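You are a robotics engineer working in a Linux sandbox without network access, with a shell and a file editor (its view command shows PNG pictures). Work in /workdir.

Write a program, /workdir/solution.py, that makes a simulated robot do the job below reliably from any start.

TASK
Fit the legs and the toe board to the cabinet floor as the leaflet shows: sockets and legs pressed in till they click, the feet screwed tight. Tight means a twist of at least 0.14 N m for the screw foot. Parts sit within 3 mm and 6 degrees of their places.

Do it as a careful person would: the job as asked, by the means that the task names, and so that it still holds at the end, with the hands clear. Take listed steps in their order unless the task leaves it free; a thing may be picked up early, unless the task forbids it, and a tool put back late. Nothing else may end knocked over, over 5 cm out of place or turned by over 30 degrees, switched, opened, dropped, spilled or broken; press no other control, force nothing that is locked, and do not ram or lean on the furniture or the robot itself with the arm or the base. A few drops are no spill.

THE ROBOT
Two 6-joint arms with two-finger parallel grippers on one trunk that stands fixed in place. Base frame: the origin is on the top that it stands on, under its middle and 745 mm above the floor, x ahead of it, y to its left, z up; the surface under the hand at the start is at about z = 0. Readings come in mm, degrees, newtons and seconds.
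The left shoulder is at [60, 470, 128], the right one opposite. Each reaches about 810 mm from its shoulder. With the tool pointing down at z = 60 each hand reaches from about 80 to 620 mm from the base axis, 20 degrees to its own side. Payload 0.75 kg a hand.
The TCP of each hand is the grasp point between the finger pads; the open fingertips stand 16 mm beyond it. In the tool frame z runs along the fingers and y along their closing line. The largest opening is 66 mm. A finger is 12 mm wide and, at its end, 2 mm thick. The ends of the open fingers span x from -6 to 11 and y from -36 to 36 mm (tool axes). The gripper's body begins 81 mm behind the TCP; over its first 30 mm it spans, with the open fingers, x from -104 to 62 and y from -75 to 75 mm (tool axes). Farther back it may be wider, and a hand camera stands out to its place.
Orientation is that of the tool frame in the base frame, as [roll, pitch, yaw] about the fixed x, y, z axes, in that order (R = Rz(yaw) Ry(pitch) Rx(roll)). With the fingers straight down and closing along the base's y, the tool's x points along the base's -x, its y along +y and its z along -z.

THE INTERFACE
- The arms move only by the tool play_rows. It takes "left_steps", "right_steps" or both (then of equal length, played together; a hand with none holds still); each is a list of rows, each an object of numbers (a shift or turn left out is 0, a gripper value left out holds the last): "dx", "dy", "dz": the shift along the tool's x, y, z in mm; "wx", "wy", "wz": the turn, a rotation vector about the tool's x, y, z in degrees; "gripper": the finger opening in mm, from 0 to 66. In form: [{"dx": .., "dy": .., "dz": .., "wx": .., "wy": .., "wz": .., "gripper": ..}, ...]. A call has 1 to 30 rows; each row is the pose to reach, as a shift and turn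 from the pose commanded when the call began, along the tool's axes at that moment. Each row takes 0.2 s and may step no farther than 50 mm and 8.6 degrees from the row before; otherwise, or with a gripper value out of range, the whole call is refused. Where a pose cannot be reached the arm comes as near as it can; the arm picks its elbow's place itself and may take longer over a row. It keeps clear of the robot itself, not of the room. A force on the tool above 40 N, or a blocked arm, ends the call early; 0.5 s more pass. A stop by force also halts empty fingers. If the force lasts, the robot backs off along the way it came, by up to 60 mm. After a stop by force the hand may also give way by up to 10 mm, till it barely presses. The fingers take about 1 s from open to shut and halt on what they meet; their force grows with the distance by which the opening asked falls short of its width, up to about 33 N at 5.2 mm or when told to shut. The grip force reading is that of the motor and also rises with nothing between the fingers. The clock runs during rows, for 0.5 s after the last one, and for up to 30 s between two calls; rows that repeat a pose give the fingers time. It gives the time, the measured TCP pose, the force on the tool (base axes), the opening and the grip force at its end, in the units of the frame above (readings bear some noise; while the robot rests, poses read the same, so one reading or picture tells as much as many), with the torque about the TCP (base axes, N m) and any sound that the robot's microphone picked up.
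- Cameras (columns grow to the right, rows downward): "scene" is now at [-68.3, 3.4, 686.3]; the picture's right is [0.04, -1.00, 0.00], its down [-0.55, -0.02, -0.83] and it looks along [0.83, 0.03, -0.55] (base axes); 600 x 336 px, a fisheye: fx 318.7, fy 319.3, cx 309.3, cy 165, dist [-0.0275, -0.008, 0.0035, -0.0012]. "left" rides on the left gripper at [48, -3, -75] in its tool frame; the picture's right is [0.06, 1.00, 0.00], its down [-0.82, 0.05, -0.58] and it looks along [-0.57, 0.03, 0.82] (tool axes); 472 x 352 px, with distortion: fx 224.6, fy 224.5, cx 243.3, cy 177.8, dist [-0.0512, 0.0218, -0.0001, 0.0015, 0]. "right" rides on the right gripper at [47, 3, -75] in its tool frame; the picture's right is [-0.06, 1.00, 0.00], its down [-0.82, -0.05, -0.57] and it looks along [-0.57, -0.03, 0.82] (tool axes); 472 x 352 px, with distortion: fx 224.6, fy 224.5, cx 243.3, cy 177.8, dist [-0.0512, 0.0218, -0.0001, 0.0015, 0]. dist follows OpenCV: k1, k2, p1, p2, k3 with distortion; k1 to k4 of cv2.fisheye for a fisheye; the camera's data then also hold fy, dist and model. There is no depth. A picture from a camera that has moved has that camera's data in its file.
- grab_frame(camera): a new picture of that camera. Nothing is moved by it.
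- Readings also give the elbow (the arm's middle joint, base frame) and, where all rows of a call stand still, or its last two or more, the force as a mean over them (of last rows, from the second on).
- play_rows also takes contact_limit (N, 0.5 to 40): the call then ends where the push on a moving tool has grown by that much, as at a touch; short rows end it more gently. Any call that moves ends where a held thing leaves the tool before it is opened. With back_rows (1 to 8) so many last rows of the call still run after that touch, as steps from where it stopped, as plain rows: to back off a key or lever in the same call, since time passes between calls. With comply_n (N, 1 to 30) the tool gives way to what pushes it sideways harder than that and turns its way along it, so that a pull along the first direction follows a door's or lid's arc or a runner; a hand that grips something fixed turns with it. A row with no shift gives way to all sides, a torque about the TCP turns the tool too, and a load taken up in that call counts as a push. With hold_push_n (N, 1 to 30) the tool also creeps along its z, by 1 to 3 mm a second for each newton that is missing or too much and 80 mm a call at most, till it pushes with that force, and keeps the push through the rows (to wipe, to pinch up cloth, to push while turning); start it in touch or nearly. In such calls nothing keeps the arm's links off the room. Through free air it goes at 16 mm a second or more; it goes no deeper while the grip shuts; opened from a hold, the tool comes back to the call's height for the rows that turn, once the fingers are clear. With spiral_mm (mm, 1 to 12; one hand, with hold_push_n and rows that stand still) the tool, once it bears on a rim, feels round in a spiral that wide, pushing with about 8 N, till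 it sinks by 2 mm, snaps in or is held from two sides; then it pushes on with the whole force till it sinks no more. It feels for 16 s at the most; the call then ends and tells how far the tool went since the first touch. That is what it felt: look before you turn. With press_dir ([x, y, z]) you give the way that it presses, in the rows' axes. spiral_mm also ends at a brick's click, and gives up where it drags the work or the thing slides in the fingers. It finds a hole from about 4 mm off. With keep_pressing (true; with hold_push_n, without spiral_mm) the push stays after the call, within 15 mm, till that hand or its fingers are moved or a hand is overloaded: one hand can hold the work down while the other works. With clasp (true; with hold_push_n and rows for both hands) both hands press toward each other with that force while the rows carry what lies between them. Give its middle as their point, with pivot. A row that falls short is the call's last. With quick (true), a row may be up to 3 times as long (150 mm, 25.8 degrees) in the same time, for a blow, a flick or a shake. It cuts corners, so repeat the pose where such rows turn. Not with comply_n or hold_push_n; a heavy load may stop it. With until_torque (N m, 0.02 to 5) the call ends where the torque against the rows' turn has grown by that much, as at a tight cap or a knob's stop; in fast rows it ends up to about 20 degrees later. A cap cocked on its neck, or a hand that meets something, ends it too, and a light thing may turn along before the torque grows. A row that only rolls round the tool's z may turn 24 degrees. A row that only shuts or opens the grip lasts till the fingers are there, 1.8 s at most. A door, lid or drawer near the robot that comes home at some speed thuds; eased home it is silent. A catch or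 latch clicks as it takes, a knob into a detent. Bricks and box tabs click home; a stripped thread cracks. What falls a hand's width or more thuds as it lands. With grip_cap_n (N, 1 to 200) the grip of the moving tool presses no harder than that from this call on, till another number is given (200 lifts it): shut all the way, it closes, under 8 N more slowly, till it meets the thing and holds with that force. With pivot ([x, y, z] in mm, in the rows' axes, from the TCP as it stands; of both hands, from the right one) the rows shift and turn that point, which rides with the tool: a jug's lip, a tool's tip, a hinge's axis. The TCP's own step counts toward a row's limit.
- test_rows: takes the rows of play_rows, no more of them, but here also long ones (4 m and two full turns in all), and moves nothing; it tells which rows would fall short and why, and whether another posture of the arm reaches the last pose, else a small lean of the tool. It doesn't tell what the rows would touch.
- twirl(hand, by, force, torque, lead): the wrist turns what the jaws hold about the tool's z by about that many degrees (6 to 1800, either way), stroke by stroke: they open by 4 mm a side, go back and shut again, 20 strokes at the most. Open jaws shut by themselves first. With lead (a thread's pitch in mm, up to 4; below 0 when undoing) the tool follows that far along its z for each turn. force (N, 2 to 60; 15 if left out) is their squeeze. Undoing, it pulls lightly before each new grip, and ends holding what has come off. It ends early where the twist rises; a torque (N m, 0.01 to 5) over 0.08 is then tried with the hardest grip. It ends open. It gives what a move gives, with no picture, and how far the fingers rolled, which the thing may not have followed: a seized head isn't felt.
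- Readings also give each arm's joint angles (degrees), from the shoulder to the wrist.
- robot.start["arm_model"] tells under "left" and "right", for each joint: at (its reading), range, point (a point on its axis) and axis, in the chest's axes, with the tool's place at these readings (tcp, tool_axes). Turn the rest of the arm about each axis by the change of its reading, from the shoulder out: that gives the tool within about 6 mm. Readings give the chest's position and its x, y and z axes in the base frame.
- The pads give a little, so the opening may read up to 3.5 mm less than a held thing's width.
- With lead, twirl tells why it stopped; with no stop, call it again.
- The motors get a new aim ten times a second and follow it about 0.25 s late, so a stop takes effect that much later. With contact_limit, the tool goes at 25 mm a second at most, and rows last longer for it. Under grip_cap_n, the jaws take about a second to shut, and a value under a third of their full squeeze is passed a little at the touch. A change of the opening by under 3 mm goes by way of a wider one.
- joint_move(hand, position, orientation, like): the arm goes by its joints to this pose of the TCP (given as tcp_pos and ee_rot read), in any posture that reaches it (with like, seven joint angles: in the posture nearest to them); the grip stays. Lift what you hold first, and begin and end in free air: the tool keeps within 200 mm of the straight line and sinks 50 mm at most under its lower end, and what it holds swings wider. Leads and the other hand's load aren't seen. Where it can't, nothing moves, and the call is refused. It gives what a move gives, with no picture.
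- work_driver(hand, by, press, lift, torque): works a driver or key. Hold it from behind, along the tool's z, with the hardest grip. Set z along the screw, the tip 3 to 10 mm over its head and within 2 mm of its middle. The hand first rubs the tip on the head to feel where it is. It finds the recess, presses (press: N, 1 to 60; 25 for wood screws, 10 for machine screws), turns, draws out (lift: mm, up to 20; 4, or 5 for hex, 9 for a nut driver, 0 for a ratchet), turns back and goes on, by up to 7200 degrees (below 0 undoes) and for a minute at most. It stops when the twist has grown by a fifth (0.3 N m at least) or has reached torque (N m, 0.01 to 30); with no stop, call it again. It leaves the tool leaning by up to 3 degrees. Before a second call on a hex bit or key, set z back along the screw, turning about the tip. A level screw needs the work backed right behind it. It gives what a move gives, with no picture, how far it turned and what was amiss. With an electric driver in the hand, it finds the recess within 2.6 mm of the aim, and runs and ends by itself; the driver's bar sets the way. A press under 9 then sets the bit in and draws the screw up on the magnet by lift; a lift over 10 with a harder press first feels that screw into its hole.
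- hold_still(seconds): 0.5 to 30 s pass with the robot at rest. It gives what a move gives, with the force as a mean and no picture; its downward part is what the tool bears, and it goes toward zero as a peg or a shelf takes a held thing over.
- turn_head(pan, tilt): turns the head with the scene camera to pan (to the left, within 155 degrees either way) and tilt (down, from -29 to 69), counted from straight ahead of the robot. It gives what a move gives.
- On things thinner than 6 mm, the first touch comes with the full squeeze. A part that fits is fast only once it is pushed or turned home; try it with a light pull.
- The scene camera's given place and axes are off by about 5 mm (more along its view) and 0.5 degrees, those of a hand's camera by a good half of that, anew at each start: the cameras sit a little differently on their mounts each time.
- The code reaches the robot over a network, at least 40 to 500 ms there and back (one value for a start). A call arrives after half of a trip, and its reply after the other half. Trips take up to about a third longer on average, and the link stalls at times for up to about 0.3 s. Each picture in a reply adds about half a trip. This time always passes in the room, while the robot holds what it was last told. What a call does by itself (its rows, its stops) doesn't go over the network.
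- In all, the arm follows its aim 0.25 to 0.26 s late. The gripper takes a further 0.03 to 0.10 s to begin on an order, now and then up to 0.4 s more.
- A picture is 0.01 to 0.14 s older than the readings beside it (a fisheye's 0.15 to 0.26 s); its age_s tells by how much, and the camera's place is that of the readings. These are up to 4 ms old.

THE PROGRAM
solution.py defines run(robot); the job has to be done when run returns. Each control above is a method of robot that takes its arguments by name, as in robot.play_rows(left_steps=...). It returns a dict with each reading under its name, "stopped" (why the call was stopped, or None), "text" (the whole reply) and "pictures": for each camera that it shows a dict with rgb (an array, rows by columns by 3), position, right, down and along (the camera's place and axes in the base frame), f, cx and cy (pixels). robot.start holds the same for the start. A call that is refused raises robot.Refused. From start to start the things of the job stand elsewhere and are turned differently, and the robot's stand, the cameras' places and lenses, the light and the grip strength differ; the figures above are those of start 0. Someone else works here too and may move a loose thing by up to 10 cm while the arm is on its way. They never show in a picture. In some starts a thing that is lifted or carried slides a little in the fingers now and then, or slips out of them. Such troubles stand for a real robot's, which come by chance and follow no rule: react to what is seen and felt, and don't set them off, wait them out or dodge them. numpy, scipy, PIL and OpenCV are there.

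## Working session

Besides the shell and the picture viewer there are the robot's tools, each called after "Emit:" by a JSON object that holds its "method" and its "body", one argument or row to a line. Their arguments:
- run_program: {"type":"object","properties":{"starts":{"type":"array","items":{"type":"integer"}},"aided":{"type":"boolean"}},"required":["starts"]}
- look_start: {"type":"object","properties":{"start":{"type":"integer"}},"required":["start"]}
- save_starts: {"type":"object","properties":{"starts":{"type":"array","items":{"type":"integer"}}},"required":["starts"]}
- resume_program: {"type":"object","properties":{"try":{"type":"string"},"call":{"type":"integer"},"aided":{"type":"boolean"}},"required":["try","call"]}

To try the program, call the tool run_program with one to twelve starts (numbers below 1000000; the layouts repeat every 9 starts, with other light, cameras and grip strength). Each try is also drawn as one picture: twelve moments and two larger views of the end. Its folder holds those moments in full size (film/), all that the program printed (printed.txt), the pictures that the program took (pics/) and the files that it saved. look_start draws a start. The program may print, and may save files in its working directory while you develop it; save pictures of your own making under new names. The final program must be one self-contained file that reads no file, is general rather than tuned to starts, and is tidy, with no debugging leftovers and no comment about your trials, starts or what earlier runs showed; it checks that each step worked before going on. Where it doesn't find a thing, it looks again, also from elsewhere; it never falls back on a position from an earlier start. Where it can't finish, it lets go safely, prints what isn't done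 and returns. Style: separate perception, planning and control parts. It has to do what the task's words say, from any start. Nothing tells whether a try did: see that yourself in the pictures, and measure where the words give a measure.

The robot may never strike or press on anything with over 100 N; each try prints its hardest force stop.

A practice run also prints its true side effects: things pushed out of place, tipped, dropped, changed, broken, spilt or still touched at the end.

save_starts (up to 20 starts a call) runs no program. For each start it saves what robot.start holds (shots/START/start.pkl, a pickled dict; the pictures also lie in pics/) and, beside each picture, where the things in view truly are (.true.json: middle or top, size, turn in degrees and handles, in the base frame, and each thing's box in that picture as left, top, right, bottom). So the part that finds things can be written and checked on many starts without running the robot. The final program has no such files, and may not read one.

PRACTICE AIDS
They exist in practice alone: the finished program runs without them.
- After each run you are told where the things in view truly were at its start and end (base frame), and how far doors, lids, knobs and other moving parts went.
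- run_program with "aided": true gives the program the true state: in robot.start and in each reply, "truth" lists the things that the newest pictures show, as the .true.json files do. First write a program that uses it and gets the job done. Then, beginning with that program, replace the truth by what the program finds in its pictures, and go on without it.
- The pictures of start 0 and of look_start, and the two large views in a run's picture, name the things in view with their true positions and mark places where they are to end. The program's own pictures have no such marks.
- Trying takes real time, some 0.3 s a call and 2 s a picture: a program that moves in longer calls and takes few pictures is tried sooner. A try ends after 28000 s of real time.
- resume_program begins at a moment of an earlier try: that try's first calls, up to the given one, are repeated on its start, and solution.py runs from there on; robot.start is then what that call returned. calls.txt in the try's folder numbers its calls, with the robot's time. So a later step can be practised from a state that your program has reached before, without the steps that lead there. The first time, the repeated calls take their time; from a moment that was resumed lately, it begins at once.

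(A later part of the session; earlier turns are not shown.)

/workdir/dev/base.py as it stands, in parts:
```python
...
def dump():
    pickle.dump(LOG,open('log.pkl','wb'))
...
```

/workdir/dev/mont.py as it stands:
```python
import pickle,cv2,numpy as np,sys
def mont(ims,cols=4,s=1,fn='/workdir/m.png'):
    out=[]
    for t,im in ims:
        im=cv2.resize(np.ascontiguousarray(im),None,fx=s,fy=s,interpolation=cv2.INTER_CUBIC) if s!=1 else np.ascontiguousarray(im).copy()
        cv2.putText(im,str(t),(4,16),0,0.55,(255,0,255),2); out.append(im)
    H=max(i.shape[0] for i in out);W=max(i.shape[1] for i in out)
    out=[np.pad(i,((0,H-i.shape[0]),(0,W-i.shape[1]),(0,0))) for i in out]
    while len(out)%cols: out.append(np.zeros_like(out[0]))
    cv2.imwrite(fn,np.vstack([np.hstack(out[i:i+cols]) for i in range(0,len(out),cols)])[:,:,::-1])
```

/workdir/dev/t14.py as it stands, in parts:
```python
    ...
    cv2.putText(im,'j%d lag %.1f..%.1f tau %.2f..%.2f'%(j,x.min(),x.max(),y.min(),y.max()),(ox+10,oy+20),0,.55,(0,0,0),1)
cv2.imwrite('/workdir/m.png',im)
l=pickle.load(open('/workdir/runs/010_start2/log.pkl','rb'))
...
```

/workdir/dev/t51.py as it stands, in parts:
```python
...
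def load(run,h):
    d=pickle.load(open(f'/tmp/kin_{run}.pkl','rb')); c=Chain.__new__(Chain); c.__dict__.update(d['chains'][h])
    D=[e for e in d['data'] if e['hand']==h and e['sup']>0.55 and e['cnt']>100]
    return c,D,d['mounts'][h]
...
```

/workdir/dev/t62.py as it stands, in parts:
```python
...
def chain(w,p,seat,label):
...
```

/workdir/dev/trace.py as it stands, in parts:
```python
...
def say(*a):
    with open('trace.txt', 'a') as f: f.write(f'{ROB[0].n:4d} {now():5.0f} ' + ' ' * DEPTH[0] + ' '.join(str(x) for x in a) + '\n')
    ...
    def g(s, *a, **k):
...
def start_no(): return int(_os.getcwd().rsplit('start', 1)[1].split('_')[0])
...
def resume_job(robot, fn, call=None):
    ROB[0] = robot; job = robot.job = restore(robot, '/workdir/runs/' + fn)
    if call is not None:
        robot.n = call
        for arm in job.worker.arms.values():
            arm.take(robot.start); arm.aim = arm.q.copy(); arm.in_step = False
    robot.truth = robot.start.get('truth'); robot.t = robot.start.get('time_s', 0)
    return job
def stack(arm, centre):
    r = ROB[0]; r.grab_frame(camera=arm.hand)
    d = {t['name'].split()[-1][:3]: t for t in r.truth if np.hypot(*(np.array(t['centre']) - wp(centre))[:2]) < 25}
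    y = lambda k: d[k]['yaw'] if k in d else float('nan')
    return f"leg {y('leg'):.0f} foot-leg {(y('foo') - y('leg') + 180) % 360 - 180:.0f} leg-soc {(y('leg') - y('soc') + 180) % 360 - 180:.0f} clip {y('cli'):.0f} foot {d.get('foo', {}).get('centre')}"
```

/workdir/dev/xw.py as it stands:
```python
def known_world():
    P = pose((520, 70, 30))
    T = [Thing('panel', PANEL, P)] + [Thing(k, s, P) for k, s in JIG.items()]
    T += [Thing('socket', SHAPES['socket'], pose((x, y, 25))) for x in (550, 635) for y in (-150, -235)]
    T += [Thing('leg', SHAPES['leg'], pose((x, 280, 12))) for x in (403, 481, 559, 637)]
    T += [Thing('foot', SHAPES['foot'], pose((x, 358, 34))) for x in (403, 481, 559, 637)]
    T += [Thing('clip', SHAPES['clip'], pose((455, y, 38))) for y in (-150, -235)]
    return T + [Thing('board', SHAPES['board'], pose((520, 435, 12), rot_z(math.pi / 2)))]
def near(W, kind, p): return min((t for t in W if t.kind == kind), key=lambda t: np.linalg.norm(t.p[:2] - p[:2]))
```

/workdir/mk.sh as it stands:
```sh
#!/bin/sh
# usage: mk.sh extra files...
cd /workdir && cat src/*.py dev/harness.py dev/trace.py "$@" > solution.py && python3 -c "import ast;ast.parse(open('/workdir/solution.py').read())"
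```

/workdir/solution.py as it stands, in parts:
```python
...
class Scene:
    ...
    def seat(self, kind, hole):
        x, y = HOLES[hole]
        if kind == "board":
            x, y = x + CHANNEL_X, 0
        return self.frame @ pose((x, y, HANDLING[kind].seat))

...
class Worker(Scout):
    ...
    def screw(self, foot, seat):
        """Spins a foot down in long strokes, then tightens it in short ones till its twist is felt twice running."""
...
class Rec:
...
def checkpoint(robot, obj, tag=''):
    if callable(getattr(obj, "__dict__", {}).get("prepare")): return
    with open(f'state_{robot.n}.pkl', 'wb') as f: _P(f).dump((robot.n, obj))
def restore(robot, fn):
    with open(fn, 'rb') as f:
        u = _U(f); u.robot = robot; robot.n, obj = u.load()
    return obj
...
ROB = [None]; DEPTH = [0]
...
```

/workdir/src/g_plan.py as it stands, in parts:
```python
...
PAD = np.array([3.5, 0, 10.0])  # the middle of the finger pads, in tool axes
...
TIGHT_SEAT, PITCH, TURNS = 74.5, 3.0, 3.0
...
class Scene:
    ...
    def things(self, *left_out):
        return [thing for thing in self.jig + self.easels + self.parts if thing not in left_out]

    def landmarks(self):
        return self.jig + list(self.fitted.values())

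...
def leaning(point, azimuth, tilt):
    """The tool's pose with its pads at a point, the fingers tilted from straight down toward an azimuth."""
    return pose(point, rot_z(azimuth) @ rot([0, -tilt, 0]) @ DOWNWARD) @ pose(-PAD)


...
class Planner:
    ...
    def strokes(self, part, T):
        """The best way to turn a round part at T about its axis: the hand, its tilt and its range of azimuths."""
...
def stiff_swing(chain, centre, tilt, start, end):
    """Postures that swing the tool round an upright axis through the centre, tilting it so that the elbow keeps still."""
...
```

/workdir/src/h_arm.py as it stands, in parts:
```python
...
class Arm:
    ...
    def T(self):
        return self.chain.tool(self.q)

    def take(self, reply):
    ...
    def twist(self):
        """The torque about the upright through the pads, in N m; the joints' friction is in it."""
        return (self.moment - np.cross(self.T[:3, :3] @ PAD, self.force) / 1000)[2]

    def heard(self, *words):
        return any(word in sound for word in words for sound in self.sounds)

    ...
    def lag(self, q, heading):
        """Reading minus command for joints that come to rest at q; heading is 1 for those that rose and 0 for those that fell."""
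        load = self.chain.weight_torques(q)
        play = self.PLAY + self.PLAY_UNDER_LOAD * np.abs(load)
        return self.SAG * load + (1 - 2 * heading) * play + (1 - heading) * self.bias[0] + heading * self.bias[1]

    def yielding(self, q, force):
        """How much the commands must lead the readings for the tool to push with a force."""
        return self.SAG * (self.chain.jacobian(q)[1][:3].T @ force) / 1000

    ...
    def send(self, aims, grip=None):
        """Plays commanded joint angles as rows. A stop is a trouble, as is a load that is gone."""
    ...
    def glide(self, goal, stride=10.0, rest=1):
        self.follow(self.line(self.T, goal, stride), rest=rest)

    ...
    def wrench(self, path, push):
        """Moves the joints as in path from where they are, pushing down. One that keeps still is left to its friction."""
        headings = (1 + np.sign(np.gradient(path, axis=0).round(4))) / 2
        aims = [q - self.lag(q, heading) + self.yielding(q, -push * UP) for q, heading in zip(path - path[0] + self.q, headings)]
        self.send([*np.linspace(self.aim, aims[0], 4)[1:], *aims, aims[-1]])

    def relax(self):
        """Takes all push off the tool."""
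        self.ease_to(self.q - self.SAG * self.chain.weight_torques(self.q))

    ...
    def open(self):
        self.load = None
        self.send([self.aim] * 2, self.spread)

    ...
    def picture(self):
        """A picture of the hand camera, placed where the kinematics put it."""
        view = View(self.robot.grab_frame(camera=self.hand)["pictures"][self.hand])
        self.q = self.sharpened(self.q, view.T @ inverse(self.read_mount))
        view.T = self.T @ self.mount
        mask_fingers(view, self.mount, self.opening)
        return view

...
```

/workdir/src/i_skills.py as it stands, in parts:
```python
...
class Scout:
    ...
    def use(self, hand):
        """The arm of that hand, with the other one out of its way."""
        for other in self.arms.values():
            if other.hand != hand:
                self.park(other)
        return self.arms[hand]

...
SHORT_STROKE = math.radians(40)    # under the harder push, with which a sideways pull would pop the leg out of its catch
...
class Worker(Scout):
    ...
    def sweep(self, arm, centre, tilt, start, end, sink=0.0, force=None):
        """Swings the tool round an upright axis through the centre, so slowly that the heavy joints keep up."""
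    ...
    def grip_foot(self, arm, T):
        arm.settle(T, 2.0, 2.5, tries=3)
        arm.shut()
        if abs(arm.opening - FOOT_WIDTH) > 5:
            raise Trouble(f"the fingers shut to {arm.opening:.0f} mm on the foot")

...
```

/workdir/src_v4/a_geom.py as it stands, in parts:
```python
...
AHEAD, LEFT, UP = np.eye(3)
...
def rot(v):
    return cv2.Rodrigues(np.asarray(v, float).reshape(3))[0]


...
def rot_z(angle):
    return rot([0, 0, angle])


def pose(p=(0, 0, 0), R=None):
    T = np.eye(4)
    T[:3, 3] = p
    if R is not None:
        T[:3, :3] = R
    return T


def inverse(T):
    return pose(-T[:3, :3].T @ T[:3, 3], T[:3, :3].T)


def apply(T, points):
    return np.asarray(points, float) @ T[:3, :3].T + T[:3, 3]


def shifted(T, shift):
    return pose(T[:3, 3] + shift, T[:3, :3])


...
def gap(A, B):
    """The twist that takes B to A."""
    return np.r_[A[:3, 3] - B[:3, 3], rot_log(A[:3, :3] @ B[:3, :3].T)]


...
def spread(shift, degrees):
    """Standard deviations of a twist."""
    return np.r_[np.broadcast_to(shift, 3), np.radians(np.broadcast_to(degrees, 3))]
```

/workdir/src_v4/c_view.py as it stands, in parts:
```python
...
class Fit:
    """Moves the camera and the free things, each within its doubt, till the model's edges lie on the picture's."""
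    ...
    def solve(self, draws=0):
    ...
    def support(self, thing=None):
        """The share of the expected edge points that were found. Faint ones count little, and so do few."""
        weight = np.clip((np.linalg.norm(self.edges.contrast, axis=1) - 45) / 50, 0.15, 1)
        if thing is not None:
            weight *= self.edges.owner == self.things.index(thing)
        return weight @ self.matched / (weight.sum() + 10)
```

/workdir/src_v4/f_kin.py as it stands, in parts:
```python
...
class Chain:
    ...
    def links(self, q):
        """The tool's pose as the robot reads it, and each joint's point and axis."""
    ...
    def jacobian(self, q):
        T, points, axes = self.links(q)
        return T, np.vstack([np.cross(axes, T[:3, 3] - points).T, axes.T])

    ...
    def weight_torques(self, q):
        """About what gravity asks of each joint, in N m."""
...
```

```bash
cd /workdir; cat dev/harness.py | head -70; cat > dev/t73.py <<'EOF'
import pickle,sys,glob,numpy as np
for run in sys.argv[1:]:
    log=[l for l in pickle.load(open(glob.glob(f'/workdir/runs/{run}*/log.pkl')[0],'rb')) if l[1]!='state']
    for i,l in enumerate(log):
        if l[3].get('heard') and 'pop' in str(l[3]['heard']):
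            print('==',run,l[0],l[3]['heard'])
            for m in log[i-3:i+2]:
                h='left' if 'left_steps' in m[2] else 'right'; r=m[3]
                if m[1]!='play_rows': continue
                rows=m[2][h+'_steps']
                print(m[0],h[0],len(rows),rows[-1].get('gripper'),'t',r['time_s'],'p',r[h+'_tcp_pos'],'F',r[h+'_wrist_force'],'w',r[h+'_grip_width'],r.get('heard'))
EOF
python3 dev/t73.py 022_start756 022_start757 022_start758 021_start731
```

```text
# ---- development harness ----
import pickle as _pk, os as _os, sys as _sys, traceback as _tb, time as _tm
np.set_printoptions(precision=2, suppress=True, linewidth=220)
class TimeUp(Exception): pass
class Rec:
    def __init__(s, robot):
        s._r = robot; s.start = robot.start; s.Refused = robot.Refused; s.log = []; s.n = 0; s.truth = None; s.t = 0; s.job = None; s.spy = 0; s.limit = 1e9
    def __getattr__(s, name):
        if name.startswith('_'): raise AttributeError(name)
        f = getattr(s._r, name)
        def call(**k):
            if s.t > s.limit: raise TimeUp()
            s.n += 1
            r = f(**k)
            s.t = r.get('time_s', s.t)
            if 'truth' in r and r['truth']: s.truth = r['truth']
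            s.log.append((s.n, name, k, {a: b for a, b in r.items() if a != 'text' or r.get('stopped') or r.get('heard')}))
            return r
        return call
    def __getstate__(s): return {}
class _P(_pk.Pickler):
    def persistent_id(s, o):
        if isinstance(o, Rec): return 'robot'
        if isinstance(o, type) and globals().get(o.__name__) is o and o.__name__ not in ('Rotation',): return 'class:' + o.__name__
        for tab in ('SHAPES', 'JIG'):
            for k, v in globals()[tab].items():
                if o is v: return tab + ':' + k
        if o is PANEL: return 'class:PANEL'
class _U(_pk.Unpickler):
    def persistent_load(s, i):
        if i == 'robot': return s.robot
        a, b = i.split(':')
        return globals()[b] if a == 'class' else globals()[a][b]
def checkpoint(robot, obj, tag=''):
    if callable(getattr(obj, "__dict__", {}).get("prepare")): return
    with open(f'state_{robot.n}.pkl', 'wb') as f: _P(f).dump((robot.n, obj))
def restore(robot, fn):
    with open(fn, 'rb') as f:
        u = _U(f); u.robot = robot; robot.n, obj = u.load()
    return obj
def draw(v, fit, s=2, gam=0.8):
    im = cv2.resize((255 * (np.clip(v.rgb, 0, 255) / 255) ** gam).astype(np.uint8), None, fx=s, fy=s, interpolation=cv2.INTER_CUBIC)
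    cs, _ = cv2.findContours(cv2.resize(v.mask.astype(np.uint8), None, fx=s, fy=s), cv2.RETR_LIST, cv2.CHAIN_APPROX_SIMPLE); cv2.drawContours(im, cs, -1, (0, 255, 255), 1)
    for f in (fit if isinstance(fit, list) else [fit]):
        if f is None or f.edges is None or len(f.edges.owner) == 0: continue
        uv, n = f.edges.in_picture(f.view)
        for p, m in zip(uv, f.matched):
            cv2.circle(im, tuple(int(c) for c in np.round(((p + 0.5) * s - 0.5) * 16)), 20, (0, 255, 0) if m > 0.3 else (255, 0, 0), -1, cv2.LINE_AA, 4)
    return np.ascontiguousarray(im[::-1, ::-1]) if not v.fisheye else im
def shot(robot, fit, tag=''):
    cv2.imwrite(f'fit_{robot.n:04d}{tag}.jpg', draw(fit.view, fit)[:, :, ::-1], [1, 92])
def tw(t): return np.r_[t[:3], np.degrees(t[3:])].round(2)
def run(robot):
    rec = Rec(robot)
    try:
        main(rec)
    except TimeUp:
        print('time up')
    except Exception:
        print(_tb.format_exc()[-900:])
    finally:
        print('cpu', round(_tm.process_time()), 'time', rec.t, 'calls', rec.n)
        with open('log.pkl', 'wb') as f: _pk.dump(rec.log, f)
== 022_start756 231 pop
228 r 12 None t 518.4 p [606.6, -44.8, 124.8] F [-13.4, -7.1, 0.3] w 64.3 None
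229 r 2 0.0 t 520.0 p [606.7, -44.4, 124.9] F [-1.3, -1.4, 3.3] w 45.6 None
230 r 4 None t 521.7 p [605.8, -45.2, 124.5] F [15.0, 8.6, 25.0] w 45.6 None
231 r 17 None t 525.9 p [599.9, -44.1, 118.0] F [-8.1, -8.4, 21.0] w 45.4 pop
232 r 4 None t 527.5 p [599.9, -43.8, 118.9] F [0.0, -0.8, -1.5] w 45.4 None
== 022_start756 372 pop
370 l 8 None t 872.1 p [598.1, 166.7, 124.5] F [-8.5, 6.7, -0.4] w 63.6 None
371 l 2 0.0 t 874.2 p [598.6, 165.8, 125.4] F [-4.8, 4.1, 1.5] w 44.9 None
372 l 14 None t 877.9 p [595.7, 171.6, 116.5] F [-5.1, 2.9, 21.1] w 44.7 pop
373 l 4 None t 879.6 p [595.6, 171.5, 117.3] F [-2.1, 0.0, -0.8] w 44.7 None
== 022_start757 226 pop
223 r 2 64.0 t 457.3 p [600.6, -38.9, 118.5] F [9.4, 9.9, 0.3] w 64.3 None
224 r 8 None t 459.5 p [603.5, -43.3, 124.2] F [-10.2, -5.9, -0.3] w 64.3 None
225 r 2 0.0 t 460.9 p [603.6, -43.4, 124.3] F [-9.3, -4.3, 0.0] w 44.7 None
226 r 14 None t 464.4 p [595.7, -42.0, 119.3] F [-3.9, -6.7, 22.2] w 44.5 pop
227 r 4 None t 465.9 p [595.8, -41.8, 120.4] F [6.4, 6.2, -1.2] w 44.5 None
== 022_start757 363 pop
361 l 8 None t 759.8 p [597.1, 166.8, 127.4] F [-5.1, 5.7, 0.6] w 63.8 None
362 l 2 0.0 t 761.3 p [597.2, 166.8, 127.0] F [-10.3, 6.5, 0.4] w 44.7 None
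363 l 14 None t 764.7 p [597.6, 176.8, 122.4] F [-9.2, 4.1, 21.2] w 44.5 pop
364 l 4 None t 766.1 p [597.6, 176.8, 123.6] F [-3.9, 0.3, -2.0] w 44.5 None
== 022_start758 206 pop
203 r 13 None t 490.9 p [473.2, -37.2, 113.8] F [10.1, 9.7, -1.3] w 63.6 None
204 r 2 0.0 t 492.6 p [472.5, -37.5, 113.8] F [3.5, 4.2, -0.2] w 45.2 None
205 r 4 None t 494.2 p [472.1, -38.3, 113.9] F [8.4, 8.6, 26.0] w 45.2 None
206 r 20 None t 499.1 p [473.5, -37.3, 123.2] F [-5.3, -10.0, 18.6] w 44.6 pop
207 r 4 None t 500.7 p [473.2, -36.4, 123.5] F [0.2, 0.6, -1.8] w 44.6 None
== 022_start758 346 pop
344 l 8 None t 833.9 p [606.4, 182.6, 120.0] F [-6.7, 6.8, -0.3] w 64.2 None
345 l 2 0.0 t 836.1 p [606.3, 183.0, 119.9] F [-7.1, 5.8, -0.3] w 45.4 None
346 l 14 None t 839.8 p [602.2, 180.6, 120.1] F [-0.9, -1.1, 22.0] w 45.2 pop
347 l 4 None t 841.5 p [602.7, 180.9, 120.6] F [3.8, -0.7, -1.5] w 45.2 None
== 021_start731 578 pop
575 l 12 None t 1181.2 p [604.2, 181.5, 118.2] F [-8.7, 5.1, -0.3] w 64.4 None
576 l 2 0.0 t 1182.6 p [604.2, 181.2, 118.2] F [-4.0, 2.6, 0.9] w 45.2 None
577 l 4 None t 1184.0 p [603.8, 181.5, 116.6] F [2.5, -1.4, 23.6] w 45.2 None
578 l 19 None t 1188.4 p [604.2, 180.1, 120.4] F [-10.7, 2.8, 19.2] w 45.2 pop
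579 l 4 None t 1189.8 p [604.7, 180.2, 120.8] F [8.7, -2.2, 0.6] w 45.2 None
```

```bash
cd /workdir; ls runs/022_start756 | grep -v fit_ | head -30; grep -n "default_rng\|RandomState\|random" src/*.py; sed -n 1,60p dev/mock.py | cut -c1-200; grep -n "^PAD\|^PITCH\|^TIGHT_SEAT\|^HANDLING" -A1 src/*.py | cut -c1-200
```

```text
calls.txt
film
film.png
log.pkl
pics
printed.txt
solution.py
state_219.pkl
state_273.pkl
state_289.pkl
state_305.pkl
state_424.pkl
state_47.pkl
state_484.pkl
state_544.pkl
state_611.pkl
state_66.pkl
state_85.pkl
trace.txt
src/c_view.py:191:        random, root = np.random.default_rng(0), np.linalg.cholesky(self.cov)
src/c_view.py:192:        draws = random.normal(size=(count, len(root))) * random.uniform(0.3, 1.3, (count, 1))
src/c_view.py:197:            draws = np.repeat(best, 25, 0) + random.normal(size=(25 * len(best), len(root))) * width
"""usage: mock.py extra.py start [slip spec]; runs in /tmp/mock/000_startN"""
import sys,os,pickle,glob,time
d=f'/tmp/mock/000_start{sys.argv[2]}'; os.makedirs(d,exist_ok=True); [os.remove(f) for f in glob.glob(d+'/*')]
for f in sorted(glob.glob('/workdir/src/*.py'))+['/workdir/dev/harness.py','/workdir/dev/trace.py','/workdir/dev/xw.py',sys.argv[1]]:
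    exec(compile(open(f).read(),f,'exec'))
os.chdir(d)
NAMES={'socket':'leg socket','leg':'cabinet leg','foot':'screw foot','clip':'toe clip','board':'short toe board'}
class Fake:
    class Refused(Exception): pass
    def __init__(s,seed,events):
        s.start=pickle.load(open('/workdir/shots/0/start.pkl','rb')); s.rng=np.random.default_rng(seed); s.t=0; s.events=events; s.carry=0
        s.W=known_world()+[Thing('easel',SHAPES['easel'],pose((177,{6:187,8:172}.get(seed%9,25),0)))]
        s.a={h:Arm(s,h) for h in ('left','right')}; s.true={h:Chain(s.start,h) for h in s.a}; s.held={h:None for h in s.a}; s.fixed=set()
        for h,a in s.a.items(): s.true[h].errors=s.rng.normal(size=18)*Chain.FIRST_DOUBT*np.r_[np.ones(12)*0.5,np.zeros(6)]
        s.head=(2.1,33.5); s.start['pictures']={k:dict(v) for k,v in s.start['pictures'].items()}
    def reply(s,stopped=None,heard=None):
        r={'stopped':stopped,'time_s':s.t,'text':''}
        if heard: r['heard']=heard
        for h,a in s.a.items():
            T=a.chain.links(a.q)[0]
            r.update({h+'_grip_width':round(a.opening,1),h+'_wrist_force':[0,0,0],h+'_moment':[0,0,0.15*bool(s.held[h] and getattr(s.held[h][0],'down',0)>=8.4)],h+'_tcp_pos':T[:3,3].round(1).tolist(),
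              h+'_ee_rot':Rotation.from_matrix(T[:3,:3]).as_euler('xyz',degrees=True).round(1).tolist(),h+'_joint angles':np.insert(np.degrees(a.q*a.signs),2,0).round(1).tolist()})
        return r
    def floor(s,th):
        """lowest origin z, and whether that is a seat"""
        for hx,hy in HOLES:
            c=np.array([520+hx+(CHANNEL_X if th.kind=='board' else 0),70+(0 if th.kind=='board' else hy)]); H=HANDLING[th.kind]; s.c=c; off=np.linalg.norm(th.p[:2]-c)
            if off<2.5 or off<8 and th.p[2]<30+H.seat+H.entry-3 or th in s.fixed and off<60: return 30+H.seat-getattr(th,'down',0),True
            if off<10: return 30+H.seat+H.entry,False
        top,i=tops_under(s.W[:8],th.p[None,:2]); nest=NESTS.get(th.kind,('',0))
        return top[0]+(nest[1] if s.W[i[0]].kind==nest[0] and th.T[2,2]>0.95 else stand_height(th.kind,th.T[:3,:3])),False
    def drop(s,h,rest=None,shift=(0,0),yaw=0):
        th=s.held[h][0]; s.held[h]=None
        if rest is not None:
            th.T=pose(th.p+[*shift,0],attitude(rest,yaw)); top=tops_under(s.W[:8],th.middle[None,:2])[0][0]; th.T[2,3]=top+stand_height(th.kind,th.T[:3,:3]); return
        z,seat=s.floor(th)
        if th.T[2,2]>0.97: th.T=pose(th.p,swing(th.T[:3,2],UP)@th.T[:3,:3])
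        th.T[2,3]=z
        if seat: s.fixed.add(th)
        elif th.kind=='clip' and th.T[2,2]>0.99: th.T=th.T@TIPPING['clip']
    def play_rows(s,**k):
        h='left' if 'left_steps' in k else 'right'; a=s.a[h]; rows=k[h+'_steps']; O=a.chain.links(a.aim)[0]; heard=None; prev=O; assert 0<len(rows)<=30
        for n,r in enumerate(rows):
            T=O@pose([r['dx'],r['dy'],r['dz']],rot(np.radians([r['wx'],r['wy'],r['wz']]))); g=gap(T,prev); prev=T
            if np.linalg.norm(g[:3])>50 or np.degrees(np.linalg.norm(g[3:]))>8.6: raise s.Refused('row too long')
            a.aim=a.chain.solve(T); assert np.isfinite(a.aim).all(); s.t+=0.2
            load=a.chain.weight_torques(a.aim); play=(a.PLAY+a.PLAY_UNDER_LOAD*np.abs(load))*s.rng.uniform(0.8,1.2,6); eq=a.aim+a.SAG*load
            a.q=np.clip(a.q,eq-play,eq+play); tool=s.true[h].tool(a.q)
            if s.held[h]:
                th,H=s.held[h]; old=th.T; th.T=tool@H; z,seat=s.floor(th)
                if th in s.fixed and th.kind=='foot':
                    th.down=min(8.5,getattr(th,'down',0)-wrap(yaw_of(th.T)-yaw_of(old))/2/math.pi*2.83); th.T[2,3]=113-th.down
                    a.q=s.true[h].solve(th.T@inverse(H))
                elif th.p[2]<z:
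                    if seat and z-th.p[2]>8 and th.kind in('socket','leg') and th not in s.fixed: heard='snap'; s.fixed.add(th)
                    a.q=s.true[h].solve(shifted(tool,(z-th.p[2])*UP)); th.T[2,3]=z
                if seat and th.kind!='board' and th.p[2]<30+HANDLING[th.kind].seat+HANDLING[th.kind].entry-3:
                    d=np.r_[s.c-th.p[:2],0]; d*=max(0,1-0.7/(1e-9+np.linalg.norm(d))); th.T=pose(th.p+d,swing(th.T[:3,2],UP)@th.T[:3,:3]); a.q=s.true[h].solve(th.T@inverse(H))
                    if th.kind=='foot' and abs(yaw_of(th.T)-yaw_of(old))>0.01 and getattr(th,'down',0)>=8.5:
                        for c in s.W:
src/g_plan.py:7:PAD = np.array([3.5, 0, 10.0])  # the middle of the finger pads, in tool axes
src/g_plan.py-8-DOWNWARD = np.diag([-1.0, 1, -1])
--
src/g_plan.py:40:HANDLING = {
src/g_plan.py-41-    "socket": Handling(15.5, OPEN, 32, 12, 0, PEG, -PEG, "panel"),
--
src/g_plan.py:47:TIGHT_SEAT, PITCH, TURNS = 74.5, 3.0, 3.0
src/g_plan.py-48-NEAR_HOLES = (0, 1)
```

```bash
cd /workdir; cat > dev/ff.py <<'EOF'
"""ff.py RUN FROMSTATE N [N..]: replays the run's program against its log from a saved state; saves state_N.pkl"""
import sys,os,pickle,glob,shutil
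run_dir=glob.glob(f'/workdir/runs/{sys.argv[1]}*')[0]; FROM=int(sys.argv[2]); NS=[int(a) for a in sys.argv[4:]]; HOLE=int(sys.argv[3])
exec(compile(open(run_dir+'/solution.py').read(),'sol','exec'))
log={l[0]:l for l in pickle.load(open(run_dir+'/log.pkl','rb')) if l[1]!='state'}
d='/tmp/ff/'+os.path.basename(run_dir); os.makedirs(d,exist_ok=True); os.chdir(d)
class Done(BaseException): pass
class Play:
    class Refused(Exception): pass
    start={}
    def __getattr__(s,name):
        def call(**k):
            n=rec.n; l=log[n]
            if n-1 in NS:
                rec.n=n-1; checkpoint(rec,rec.job); shutil.copy(f'state_{n-1}.pkl',run_dir); print('saved',n-1); rec.n=n
            if n>max(NS): raise Done()
            assert l[1]==name,(n,name,l[1])
            if name=='play_rows':
                a=list(k.values())[0][-1]; b=list(l[2].values())[0][-1]
                assert max(abs(a[x]-b[x]) for x in a)<0.01,(n,a,b)
            return l[3]
        return call
rec=Rec(Play()); ROB[0]=rec; job=rec.job=restore(rec,f'{run_dir}/state_{FROM}.pkl'); rec.spy=1
try: job.worker.screw(job.scene.fitted['foot',HOLE],job.scene.seat('foot',HOLE))
except Done: pass
EOF
export OMP_NUM_THREADS=1 OPENBLAS_NUM_THREADS=1; python3 dev/ff.py 022_start756 305 2 369;  python3 dev/ff.py 022_start757 294 2 360; python3 dev/ff.py 022_start758 271 2 343; python3 dev/ff.py 022_start757 83 3 175
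```

```text
saved 369
saved 360
saved 343
saved 175
```

```bash
cd /workdir; cat > dev/x16.py <<'EOF'

import json as _js
AT = {756: (369, 2), 757: (360, 2), 758: (343, 2)}
def flex(job, arm, out):
    view = arm.picture(); T = arm.T
    fit = Fit(view, job.scene.things(), np.diag(spread(2, 1) ** 2), (), job.scene.landmarks(), T[:3, 3]).solve(1000)
    S = view.T @ inverse(arm.mount); side = np.cross(UP, out); B = np.array([out, side, UP])
    return f"flex {(B @ (apply(S, PAD) - apply(T, PAD))).round(1)} {np.degrees(B @ gap(S, T)[3:]).round(2)} sup {fit.support():.2f}"
def main(robot):
    Q = _js.load(open('/workdir/dev/queue.json')); key = str(start_no()); spec = Q[key].pop(0); _js.dump(Q, open('/workdir/dev/queue.json', 'w'))
    call, hole = spec.get('at') or AT[start_no()]
    job = resume_job(robot, f"{spec.get('run', '022')}_start{start_no()}/state_{call}.pkl")
    w = job.worker; foot = job.scene.fitted['foot', hole]; seat = job.scene.seat('foot', hole)
    hand, tilt, start, end = job.planner.strokes(foot, seat); arm = w.arms[hand]
    centre = apply(seat, (TIGHT_SEAT - 83 + 7.5) * UP); toward = math.atan2(*(centre - arm.chain.shoulder)[1::-1]); out = rot_z(toward) @ AHEAD
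    B = np.array([out, np.cross(UP, out), UP]); P = spec.get('P', 22)
    at = toward - SHORT_STROKE / 2; st = at + SHORT_STROKE
    if spec.get('tilt'): tilt = math.radians(spec['tilt']); arm.glide(leaning(centre, at, tilt), 6)
    arm.sounds = []; res = []
    def tell(tag): say(tag, 'miss', (B @ (apply(arm.T, PAD) - centre)).round(1), 'F', (B @ arm.force).round(1), 'M', (B @ arm.moment).round(2), 'q-aim', np.degrees(arm.q - arm.aim).round(2), 'q', np.degrees(arm.q).round(2), arm.sounds, flex(job, arm, out) if spec.get('slices') else '', stack(arm, centre))
    for b in spec['bs']:
        w.sweep(arm, centre, tilt, at, st); w.grip_foot(arm, leaning(centre, st, tilt))
        if spec.get('slices'): tell('shut')
        arm.q = arm.q + arm.chain.solve(leaning(centre + b * out, st, tilt)) - arm.chain.solve(leaning(centre, st, tilt))
        path = stiff_swing(arm.chain, centre, tilt, st, at)
        if spec.get('slices'):
            headings = (1 + np.sign(np.gradient(path, axis=0).round(4))) / 2
            aims = [q - arm.lag(q, h) + arm.yielding(q, -P * UP) for q, h in zip(path - path[0] + arm.q, headings)]
            arm.send([*np.linspace(arm.aim, aims[0], 4)[1:], aims[0]]); tell('ramp')
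            for i in (1, 4, 7): arm.send([*aims[i:i + 3], aims[i + 2]]); tell(f'part{i}')
        else:
            arm.wrench(path, P); tell(f'b {b}')
        tws = arm.twist(); arm.relax(); arm.open(); res.append(f'{b}:{tws:.2f}')
        if arm.heard('pop'): break
    print(spec, 'POP' if arm.heard('pop') else 'no pop', *res, stack(arm, centre))
    arm.glide(shifted(arm.T, 25 * UP), rest=2)
EOF
cat > dev/queue.json <<'EOF'
{"756":[{"slices":1,"bs":[0,0,0,-2,-3,-4,-5]}],"757":[{"slices":1,"bs":[0,0,0,-2,-3,-4,-5]}],"758":[{"slices":1,"bs":[0,0,0,-2,-3,-4,-5]}]}
EOF
./mk.sh dev/x16.py
```

```text
(no output)
```

Emit:
{"method": "resume_program", "body": {
  "try": "022_start756",
  "call": 369,
  "aided": true
}}

```text
start 756: the program ran to its end; ended at 891 s after 20 calls; force stops 0; side effects: none; picture: runs/023_start756/film.png
truly, at the start (base frame, mm): toe clip middle [439.0, -150.0, 31.0], turned 90.0 degrees; toe clip middle [439.0, -235.0, 31.0], turned 90.0 degrees; short toe board middle [520.0, 435.0, 52.0], turned 180.0 degrees; leg socket middle [635.0, -150.0, 33.0], turned 90.0 degrees; cabinet leg middle [637.0, 280.0, 46.0], turned 90.0 degrees; screw foot middle [637.0, 358.0, 32.0], turned 90.0 degrees; leg socket middle [550.0, -150.0, 33.0], turned 90.0 degrees; cabinet leg middle [559.0, 280.0, 46.0], turned 90.0 degrees; screw foot middle [559.0, 358.0, 32.0], turned 90.0 degrees; leg socket middle [635.0, -235.0, 33.0], turned 90.0 degrees; cabinet leg middle [481.0, 280.0, 46.0], turned 90.0 degrees; screw foot middle [481.0, 358.0, 32.0], turned 90.0 degrees; leg socket middle [550.0, -235.0, 33.0], turned 90.0 degrees; cabinet leg middle [403.0, 280.0, 46.0], turned 90.0 degrees; screw foot middle [403.0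, 358.0, 32.0], turned 90.0 degrees; legs leaflet middle [174.0, 25.0, 133.0], turned 90.0 degrees
truly, at the end (base frame, mm): toe clip middle [439.0, -150.0, 31.0], turned 90.0 degrees; toe clip middle [439.0, -235.0, 31.0], turned 90.0 degrees; short toe board middle [520.0, 435.0, 52.0], turned 180.0 degrees; leg socket middle [635.0, -150.0, 33.0], turned 90.0 degrees; cabinet leg middle [604.0, 175.0, 68.0], turned 61.0 degrees; screw foot middle [604.0, 175.0, 102.0], turned 49.0 degrees; leg socket middle [550.0, -150.0, 33.0], turned 90.0 degrees; cabinet leg middle [559.0, 280.0, 46.0], turned 90.0 degrees; screw foot middle [559.0, 358.0, 32.0], turned 90.0 degrees; leg socket middle [604.0, -35.0, 38.0], turned -129.0 degrees; cabinet leg middle [604.0, -35.0, 69.0], turned 65.0 degrees; screw foot middle [481.0, 358.0, 32.0], turned 90.0 degrees; leg socket middle [604.0, 175.0, 37.0], turned 146.0 degrees; cabinet leg middle [403.0, 280.0, 46.0], turned 90.0 degrees; screw foot middle [604.0, -35.0, 103.0], turned 124.0 degrees; cabinet floor panel middle [519.0, 70.0, 21.0], turned 90.0 degrees
{'slices': 1, 'bs': [0, 0, 0, -2, -3, -4, -5]} POP 0:0.09 leg 61 foot-leg -12 leg-soc -85 clip nan foot [604.0, 175.0, 102.0]
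cpu 2 time 891.0 calls 389
```

```bash
cd /workdir; cat runs/023_start756/trace.txt | sed -E 's/ +/ /g; s/clip nan//'; grep -n "bear>" runs/022_start756/trace.txt | sed -E 's/ +/ /g' | cut -c1-150; grep -h "look>.*socket\|look>.*leg " runs/022_start756/trace.txt | sed -E 's/ +/ /g' | cut -c1-260 | tail -12
```

```text
 370 872 settle> [0.7 0.2 0.5]
 373 874 shut miss [1. 0.6 1.9] F [-8.4 2.9 0.5] M [-0.21 -0.2 -0.13] q-aim [-0.13 0.5 0.52 -0.14 0.22 0.23] q [ 35.92 29.13 81.54 -43.99 30.25 54.86] [] flex [0.8 0.3 0.1] [0.26 0.06 0.19] sup 0.59 leg 65 foot-leg 23 leg-soc -81  foot [604.0, 175.0, 102.0]
 376 876 ramp miss [0.5 0.6 1.7] F [12.5 -1.8 13.5] M [ 0.09 -0.22 -0.06] q-aim [-0.02 -0.76 -1.53 -0.74 -0.57 -0.11] q [ 35.88 29.05 81.65 -43.69 30.19 54.84] [] flex [ 1.4 0.5 -0.1] [0.29 0.17 0.22] sup 0.62 leg 65 foot-leg 24 leg-soc -81  foot [604.0, 176.0, 102.0]
 379 879 part1 miss [0.3 0. 1.5] F [14.9 -1. 14.7] M [-0.01 -0.11 0.08] q-aim [ 0.11 -0.85 -1.33 -0.83 -1.22 1.11] q [ 31.73 27.97 81.87 -17.47 25.9 19.7 ] [] flex [1.4 0.4 0.3] [ 0.05 0.17 -0.06] sup 0.62 leg 65 foot-leg 11 leg-soc -81  foot [603.0, 176.0, 102.0]
 382 882 part4 miss [-0.5 -0.8 0.6] F [-4.4 0.3 22.1] M [ 0.01 -0.27 0.05] q-aim [ 0.17 -2.47 -1.22 0.02 -1.43 0.51] q [ 27.7 27.94 81.98 10.9 26.05 -18.72] ['pop'] flex [2.2 0.3 1.1] [-0.07 0.57 -0.08] sup 0.61 leg 63 foot-leg -1 leg-soc -83  foot [603.0, 176.0, 102.0]
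 385 884 part7 miss [-1.5 -0.4 0.4] F [-5.2 -0.9 22.2] M [ 0.1 -0. 0.08] q-aim [ 0.07 -2.53 -1.19 0.64 -0.75 0.27] q [ 23.28 28.95 81.97 37.73 30.72 -55.21] ['pop'] flex [ 2.5 -0.2 1. ] [ 0.03 0.61 -0.14] sup 0.59 leg 60 foot-leg -11 leg-soc -86  foot [602.0, 177.0, 102.0]
24: 40 85 bear> 2 miss [ 0.3 -0.8 3.2] z 38.2 F [ 1.5 -0.2 7.6] w 40.1 []
25: 41 86 bear> 3 miss [ 0.4 -0.7 6.6] z 36.6 F [-3. -1.9 10.1] w 40.3 []
26: 42 88 bear> 8 miss [ 0.8 -1. 4.9] z 34.9 F [-5.3 -4.7 14.7] w 40.3 []
27: 43 90 bear> 14 miss [ 1. -1.5 0.8] z 30.8 F [ 3.5 2.5 19.2] w 40.3 ['snap']
38: 61 129 bear> 2 miss [-1. -0.7 -2.8] z 47.2 F [-2.4 3.7 2.4] w 31.1 []
39: 62 131 bear> 3 miss [-0.6 -0.9 0.6] z 34.7 F [-5.5 6.2 3.7] w 31.1 ['snap']
51: 80 167 bear> 2 miss [-0.6 -0.8 -0.6] z 114.4 F [ 2.8 -4.5 4.9] w 45.4 []
52: 81 169 bear> 1.0 miss [-0.6 0.1 1.4] z 114.4 F [-8.6 11.3 4. ] w 45.4 []
99: 224 507 bear> 22 miss [-0.8 -0.2 1.1] z 0.0 F [-3.5 -2.9 24.6] w 45.1 []
102: 230 522 bear> 22 miss [1.6 1.1 0.5] z 0.0 F [15. 8.6 25. ] w 45.6 []
111: 247 555 bear> 1.0 miss [ 0.8 -0.2 0.9] z 40.9 F [1.2 1.6 4.9] w 40.1 []
120: 265 592 bear> 2 miss [0. 0.2 2.2] z 37.2 F [-12.9 7. 5.5] w 40.7 []
121: 266 594 bear> 3 miss [ 0.5 -0.1 4.5] z 34.5 F [ 6.3 -2.6 13.7] w 40.7 []
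122: 267 595 bear> 8 miss [ 0.9 -0.2 4.3] z 34.3 F [-1.8 1.1 13.8] w 40.7 []
123: 268 597 bear> 14 miss [ 1.4 -0.4 3.1] z 33.2 F [-1.3 0.7 17.1] w 40.7 []
124: 269 599 bear> 20 miss [ 0.9 -0.6 -0.8] z 29.2 F [-5.9 4.5 17.7] w 40.7 ['snap']
135: 284 624 bear> 2 miss [ 0.1 -0.1 -0.8] z 49.2 F [ 4.1 -2.3 4. ] w 30.9 []
136: 285 626 bear> 3 miss [ 0.5 -0.6 -0.8] z 33.2 F [ 3. -1.6 9.6] w 30.9 ['snap']
148: 300 653 bear> 2 miss [ 0.1 -0.1 -1.6] z 113.4 F [ 3.1 -1.4 5.3] w 44.7 []
149: 301 655 bear> 1.0 miss [-0.1 0.3 0.3] z 113.3 F [ 1.6 -1. 7.1] w 44.7 []
 66 136 look> l [ 0. -0. 0.2 0. 0. -0. ] sup 0.76/167 leg [605.1 -34.4 33.3] lean [0.1 0.1] 0.65/90 est-true [ 1.2 -0.3 -1.9] true [604.0, -34.0, 69.0] y-20.0 t1
 74 155 look> l [ 0.1 0.1 -0.1 -0. -0. -0. ] sup 0.67/167 foot [604.1 -36. 134.8] lean [0.3 0.3] 0.57/73 est-true [ 0.1 -0. 0.4] true [604.0, -36.0, 132.0] y40.0 t1 | leg [605. -34.3 33.3] lean [0. 0.4] 0.55/55 est-true [ 1. -0.1 -1.9] true [604.0, -34.0, 69.0
 236 535 look> r [ 0.1 -0.4 -0.2 0. 0. 0. ] sup 0.90/227 socket [ 550.2 -235. 25. ] lean [ 0. -0.] 0.84/112 est-true [ 0.2 -0. -0.5] true [550.0, -235.0, 33.0] y90.0 t0
 245 551 look> r [-0. 0. 0.1 0. -0.1 0.1] sup 0.95/400 socket [458.1 38. 54.6] lean [-0.5 -0.6] 0.82/96 est-true [ 0. -0.1 0.1] true [458.0, 38.0, 62.0] y122.0 t0
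 251 560 look> r [-0.1 0. 0. -0. -0. 0. ] sup 0.95/435 socket [461.5 36.2 41. ] lean [-0. 0.] 0.83/110 est-true [ 0.5 0.2 -0.5] true [461.0, 36.0, 49.0] y122.0 t0
 254 572 look> l [-0.1 -0.1 -0.1 0.1 -0.1 0.1] sup 0.89/498 socket [461.7 36.5 41. ] lean [-0. 0.] 0.84/105 est-true [ 0.7 0.5 -0.5] true [461.0, 36.0, 49.0] y122.0 t0
 260 582 look> l [-0.3 0.4 -0.4 -0. 0.1 -0. ] sup 0.83/143 socket [608.4 177.4 56.2] lean [-0.7 -0.2] 0.73/77 est-true [ 0.4 0.4 -0.3] true [608.0, 177.0, 64.0] y152.0 t0
 273 604 look> l [ 0.2 -0.2 0.1 -0. 0. 0. ] sup 0.89/222 socket [605. 175.4 29.5] lean [0. 0.1] 0.82/100 est-true [-0. 0.4 -1. ] true [605.0, 175.0, 38.0] y152.0 t0
 275 608 look> l [ 0. -0.2 0.2 -0.1 0.1 0.1] sup 0.60/288 leg [636.6 280.4 12. ] lean [-0. -0.] 0.45/139 est-true [-0.4 0.4 -0.3] true [637.0, 280.0, 46.0] y90.0 t0
 281 618 look> l [-0. 0.2 0. 0. 0. 0.1] sup 0.80/282 leg [606.6 175.4 80.7] lean [ 0.6 -0. ] 0.68/129 est-true [ 2. -0.6 -1.5] true [605.0, 176.0, 116.0] y70.0 t0 | socket [605. 175.3 29.5] lean [0.1 0.2] 0.70/37 est-true [-0. 0.3 -1. ] true [605.0, 175.0, 38.
 289 631 look> l [ 0.3 0.1 -0. -0. 0. -0. ] sup 0.75/276 leg [604.1 175.6 33.4] lean [ 0.7 -0.1] 0.69/127 est-true [ 0.5 0.5 -0.8] true [604.0, 175.0, 68.0] y70.0 t0
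 297 647 look> l [ 0.1 -0. -0.2 -0.1 -0. 0.1] sup 0.80/317 foot [605.6 172.2 133.5] lean [-0.4 0. ] 0.79/75 est-true [0.6 0.2 0.1] true [605.0, 172.0, 131.0] y50.0 t0 | leg [603.9 175.7 33.5] lean [ 0.6 -0.1] 0.70/91 est-true [ 0.3 0.6 -0.7] true [604.0, 175.0
```

```bash
cd /workdir; cat dev/t72.py | head -40; cat dev/lib.py | head -30
```

```text
exec(open('lib.py').read())
import re, collections
SH={'left':np.array([60,470.]),'right':np.array([60,-470.])}
D=collections.defaultdict(list)
for run in sorted(glob.glob('../runs/021_*')):
    log={n:(name,k,r) for n,name,k,r in pickle.load(open(run+'/log.pkl','rb')) if name!='state'}
    lines=open(run+'/trace.txt').read().split('\n')
    for l in lines:
        if 'bear> 22.0' in l:
            n=int(l.split()[0]); name,k,r=log[n]; h=list(k)[0].split('_')[0]
            P=lambda m: apply(toolT(log[m][2],h),PAD)
            u=np.r_[unit(P(n)[:2]-SH[h]),0]; t=np.cross(UP,u)
            F=lambda m: np.array(log[m][2][h+'_wrist_force'])
            m=n+1
            while 'gripper' not in log[m+1][1][h+'_steps'][0]: m+=1
            # n-1 shut, n bear, m-1 sweep end, m relax, m+1 open
            tilt=round(math.degrees(math.acos(-toolT(r,h)[2,2]))/6)*6
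            key=(h,int(round(P(n)[0],-2)),int(round(P(n)[1]/200)))
            D[key].append([tilt,(P(n-1)-P(n-2))@u,(P(n)-P(n-1))@u,(P(n)-P(n-1))@t,(P(n)-P(n-1))[2],F(n-1)@u,F(n)@u,F(n)[2],(P(m-1)-P(n))@u,(P(m-1)-P(n))[2],F(m-1)@u,F(m-1)[2],(P(m)-P(m-1))@u,(P(m)-P(m-1))[2],F(m)@u,(P(m+1)-P(m))@u])
print('tilt | shut dr | bear dr dt dz | Fr shut, Fr bear, Fz | sweep dr dz Fr Fz | relax dr dz Fr | open dr')
for k,v in D.items():
    v=np.array(v); print(k,len(v)); print('  mean',v.mean(0).round(1)); print('  sd  ',v.std(0).round(1))
import sys,pickle,time,glob
sys.path.insert(0,'/workdir/dev')
for f in sorted(glob.glob('/workdir/src/*.py'))+['/workdir/dev/harness.py','/workdir/dev/xw.py']:
    exec(compile(open(f).read(),f,'exec'))
from mont import mont
def toolT(r,h): return pose(r[h+'_tcp_pos'],Rotation.from_euler('xyz',r[h+'_ee_rot'],degrees=True).as_matrix())
```

```bash
cd /workdir/dev; cat > t74.py <<'EOF'
exec(open('lib.py').read())
start=pickle.load(open('/workdir/shots/0/start.pkl','rb'))
out=[]
for run in sorted(glob.glob('../runs/022_*')+glob.glob('../runs/021_*')):
    log=[l for l in pickle.load(open(run+'/log.pkl','rb')) if l[1]!='state']
    st=restore(Rec(type('R',(),{'start':start,'Refused':Exception})()),sorted(glob.glob(run+'/state_*'))[0])
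    A=st.worker.arms; cmd={'left':None,'right':None}
    for h in A: A[h].chain.errors[:]=0
    for n,name,k,r in log:
        if name=='joint_move':
            cmd[k['hand']]=pose(k['position'],Rotation.from_euler('xyz',k['orientation'],degrees=True).as_matrix())
        if name!='play_rows': continue
        h='left' if 'left_steps' in k else 'right'; a=A[h]
        if r.get('stopped'): cmd[h]=None
        if cmd[h] is None: continue
        Ts=np.array([cmd[h]]+[cmd[h]@pose([w['dx'],w['dy'],w['dz']],rot(np.radians([w['wx'],w['wy'],w['wz']]))) for w in k[h+'_steps']])
        aims=a.chain.solve(Ts); cmd[h]=Ts[-1]; a.load=None; a.take(r)
        out.append(dict(run=run[-12:],n=n,h=h,aims=aims,q=a.q.copy(),F=a.force,M=a.moment,w=a.opening,heard=r.get('heard'),J=a.chain.jacobian(a.q)[1],g=a.chain.weight_torques(a.q),p=apply(a.chain.links(a.q)[0],PAD)))
pickle.dump(out,open('/tmp/calls.pkl','wb')); print(len(out))
EOF
export OMP_NUM_THREADS=1 OPENBLAS_NUM_THREADS=1; time python3 t74.py
cat > t75.py <<'EOF'
import pickle,numpy as np,matplotlib; matplotlib.use('Agg'); import matplotlib.pyplot as plt
D=pickle.load(open('/tmp/calls.pkl','rb'))
tau=np.array([d['J'][:3].T@d['F']/1000+d['J'][3:].T@d['M'] for d in D]); e=np.degrees(np.array([d['q']-d['aims'][-1] for d in D])); g=np.array([d['g'] for d in D]); Fz=np.array([d['F'][2] for d in D])
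fig,ax=plt.subplots(2,3,figsize=(16,9))
for i,j in enumerate((1,2,4)):
    ax[0,i].scatter(tau[:,j]+g[:,j],e[:,j],s=2,c=Fz,vmin=0,vmax=25); ax[0,i].set_title(f'joint {j}: q-aim vs read+g'); ax[0,i].grid(); ax[0,i].set_ylim(np.nanpercentile(e[:,j],[0.1,99.9]))
    S=[0.22,0.2,0.22,0.9,0.45,5][j]
    ax[1,i].scatter(tau[:,j],e[:,j]-S*g[:,j],s=2,c=g[:,j]); ax[1,i].grid(); ax[1,i].set_ylim(np.nanpercentile(e[:,j]-S*g[:,j],[0.1,99.9]))
plt.tight_layout(); plt.savefig('/workdir/m.png',dpi=80)
EOF
python3 t75.py
```

```text
12637
real	0m18.523s
user	0m16.256s
sys	0m1.100s
Traceback (most recent call last):
  File "/workdir/dev/t75.py", line 1, in <module>
    import pickle,numpy as np,matplotlib; matplotlib.use('Agg'); import matplotlib.pyplot as plt
    ^^^^^^^^^^^^^^^^^^^^^^^^^^^^^^^^^^^^
ModuleNotFoundError: No module named 'matplotlib'
```

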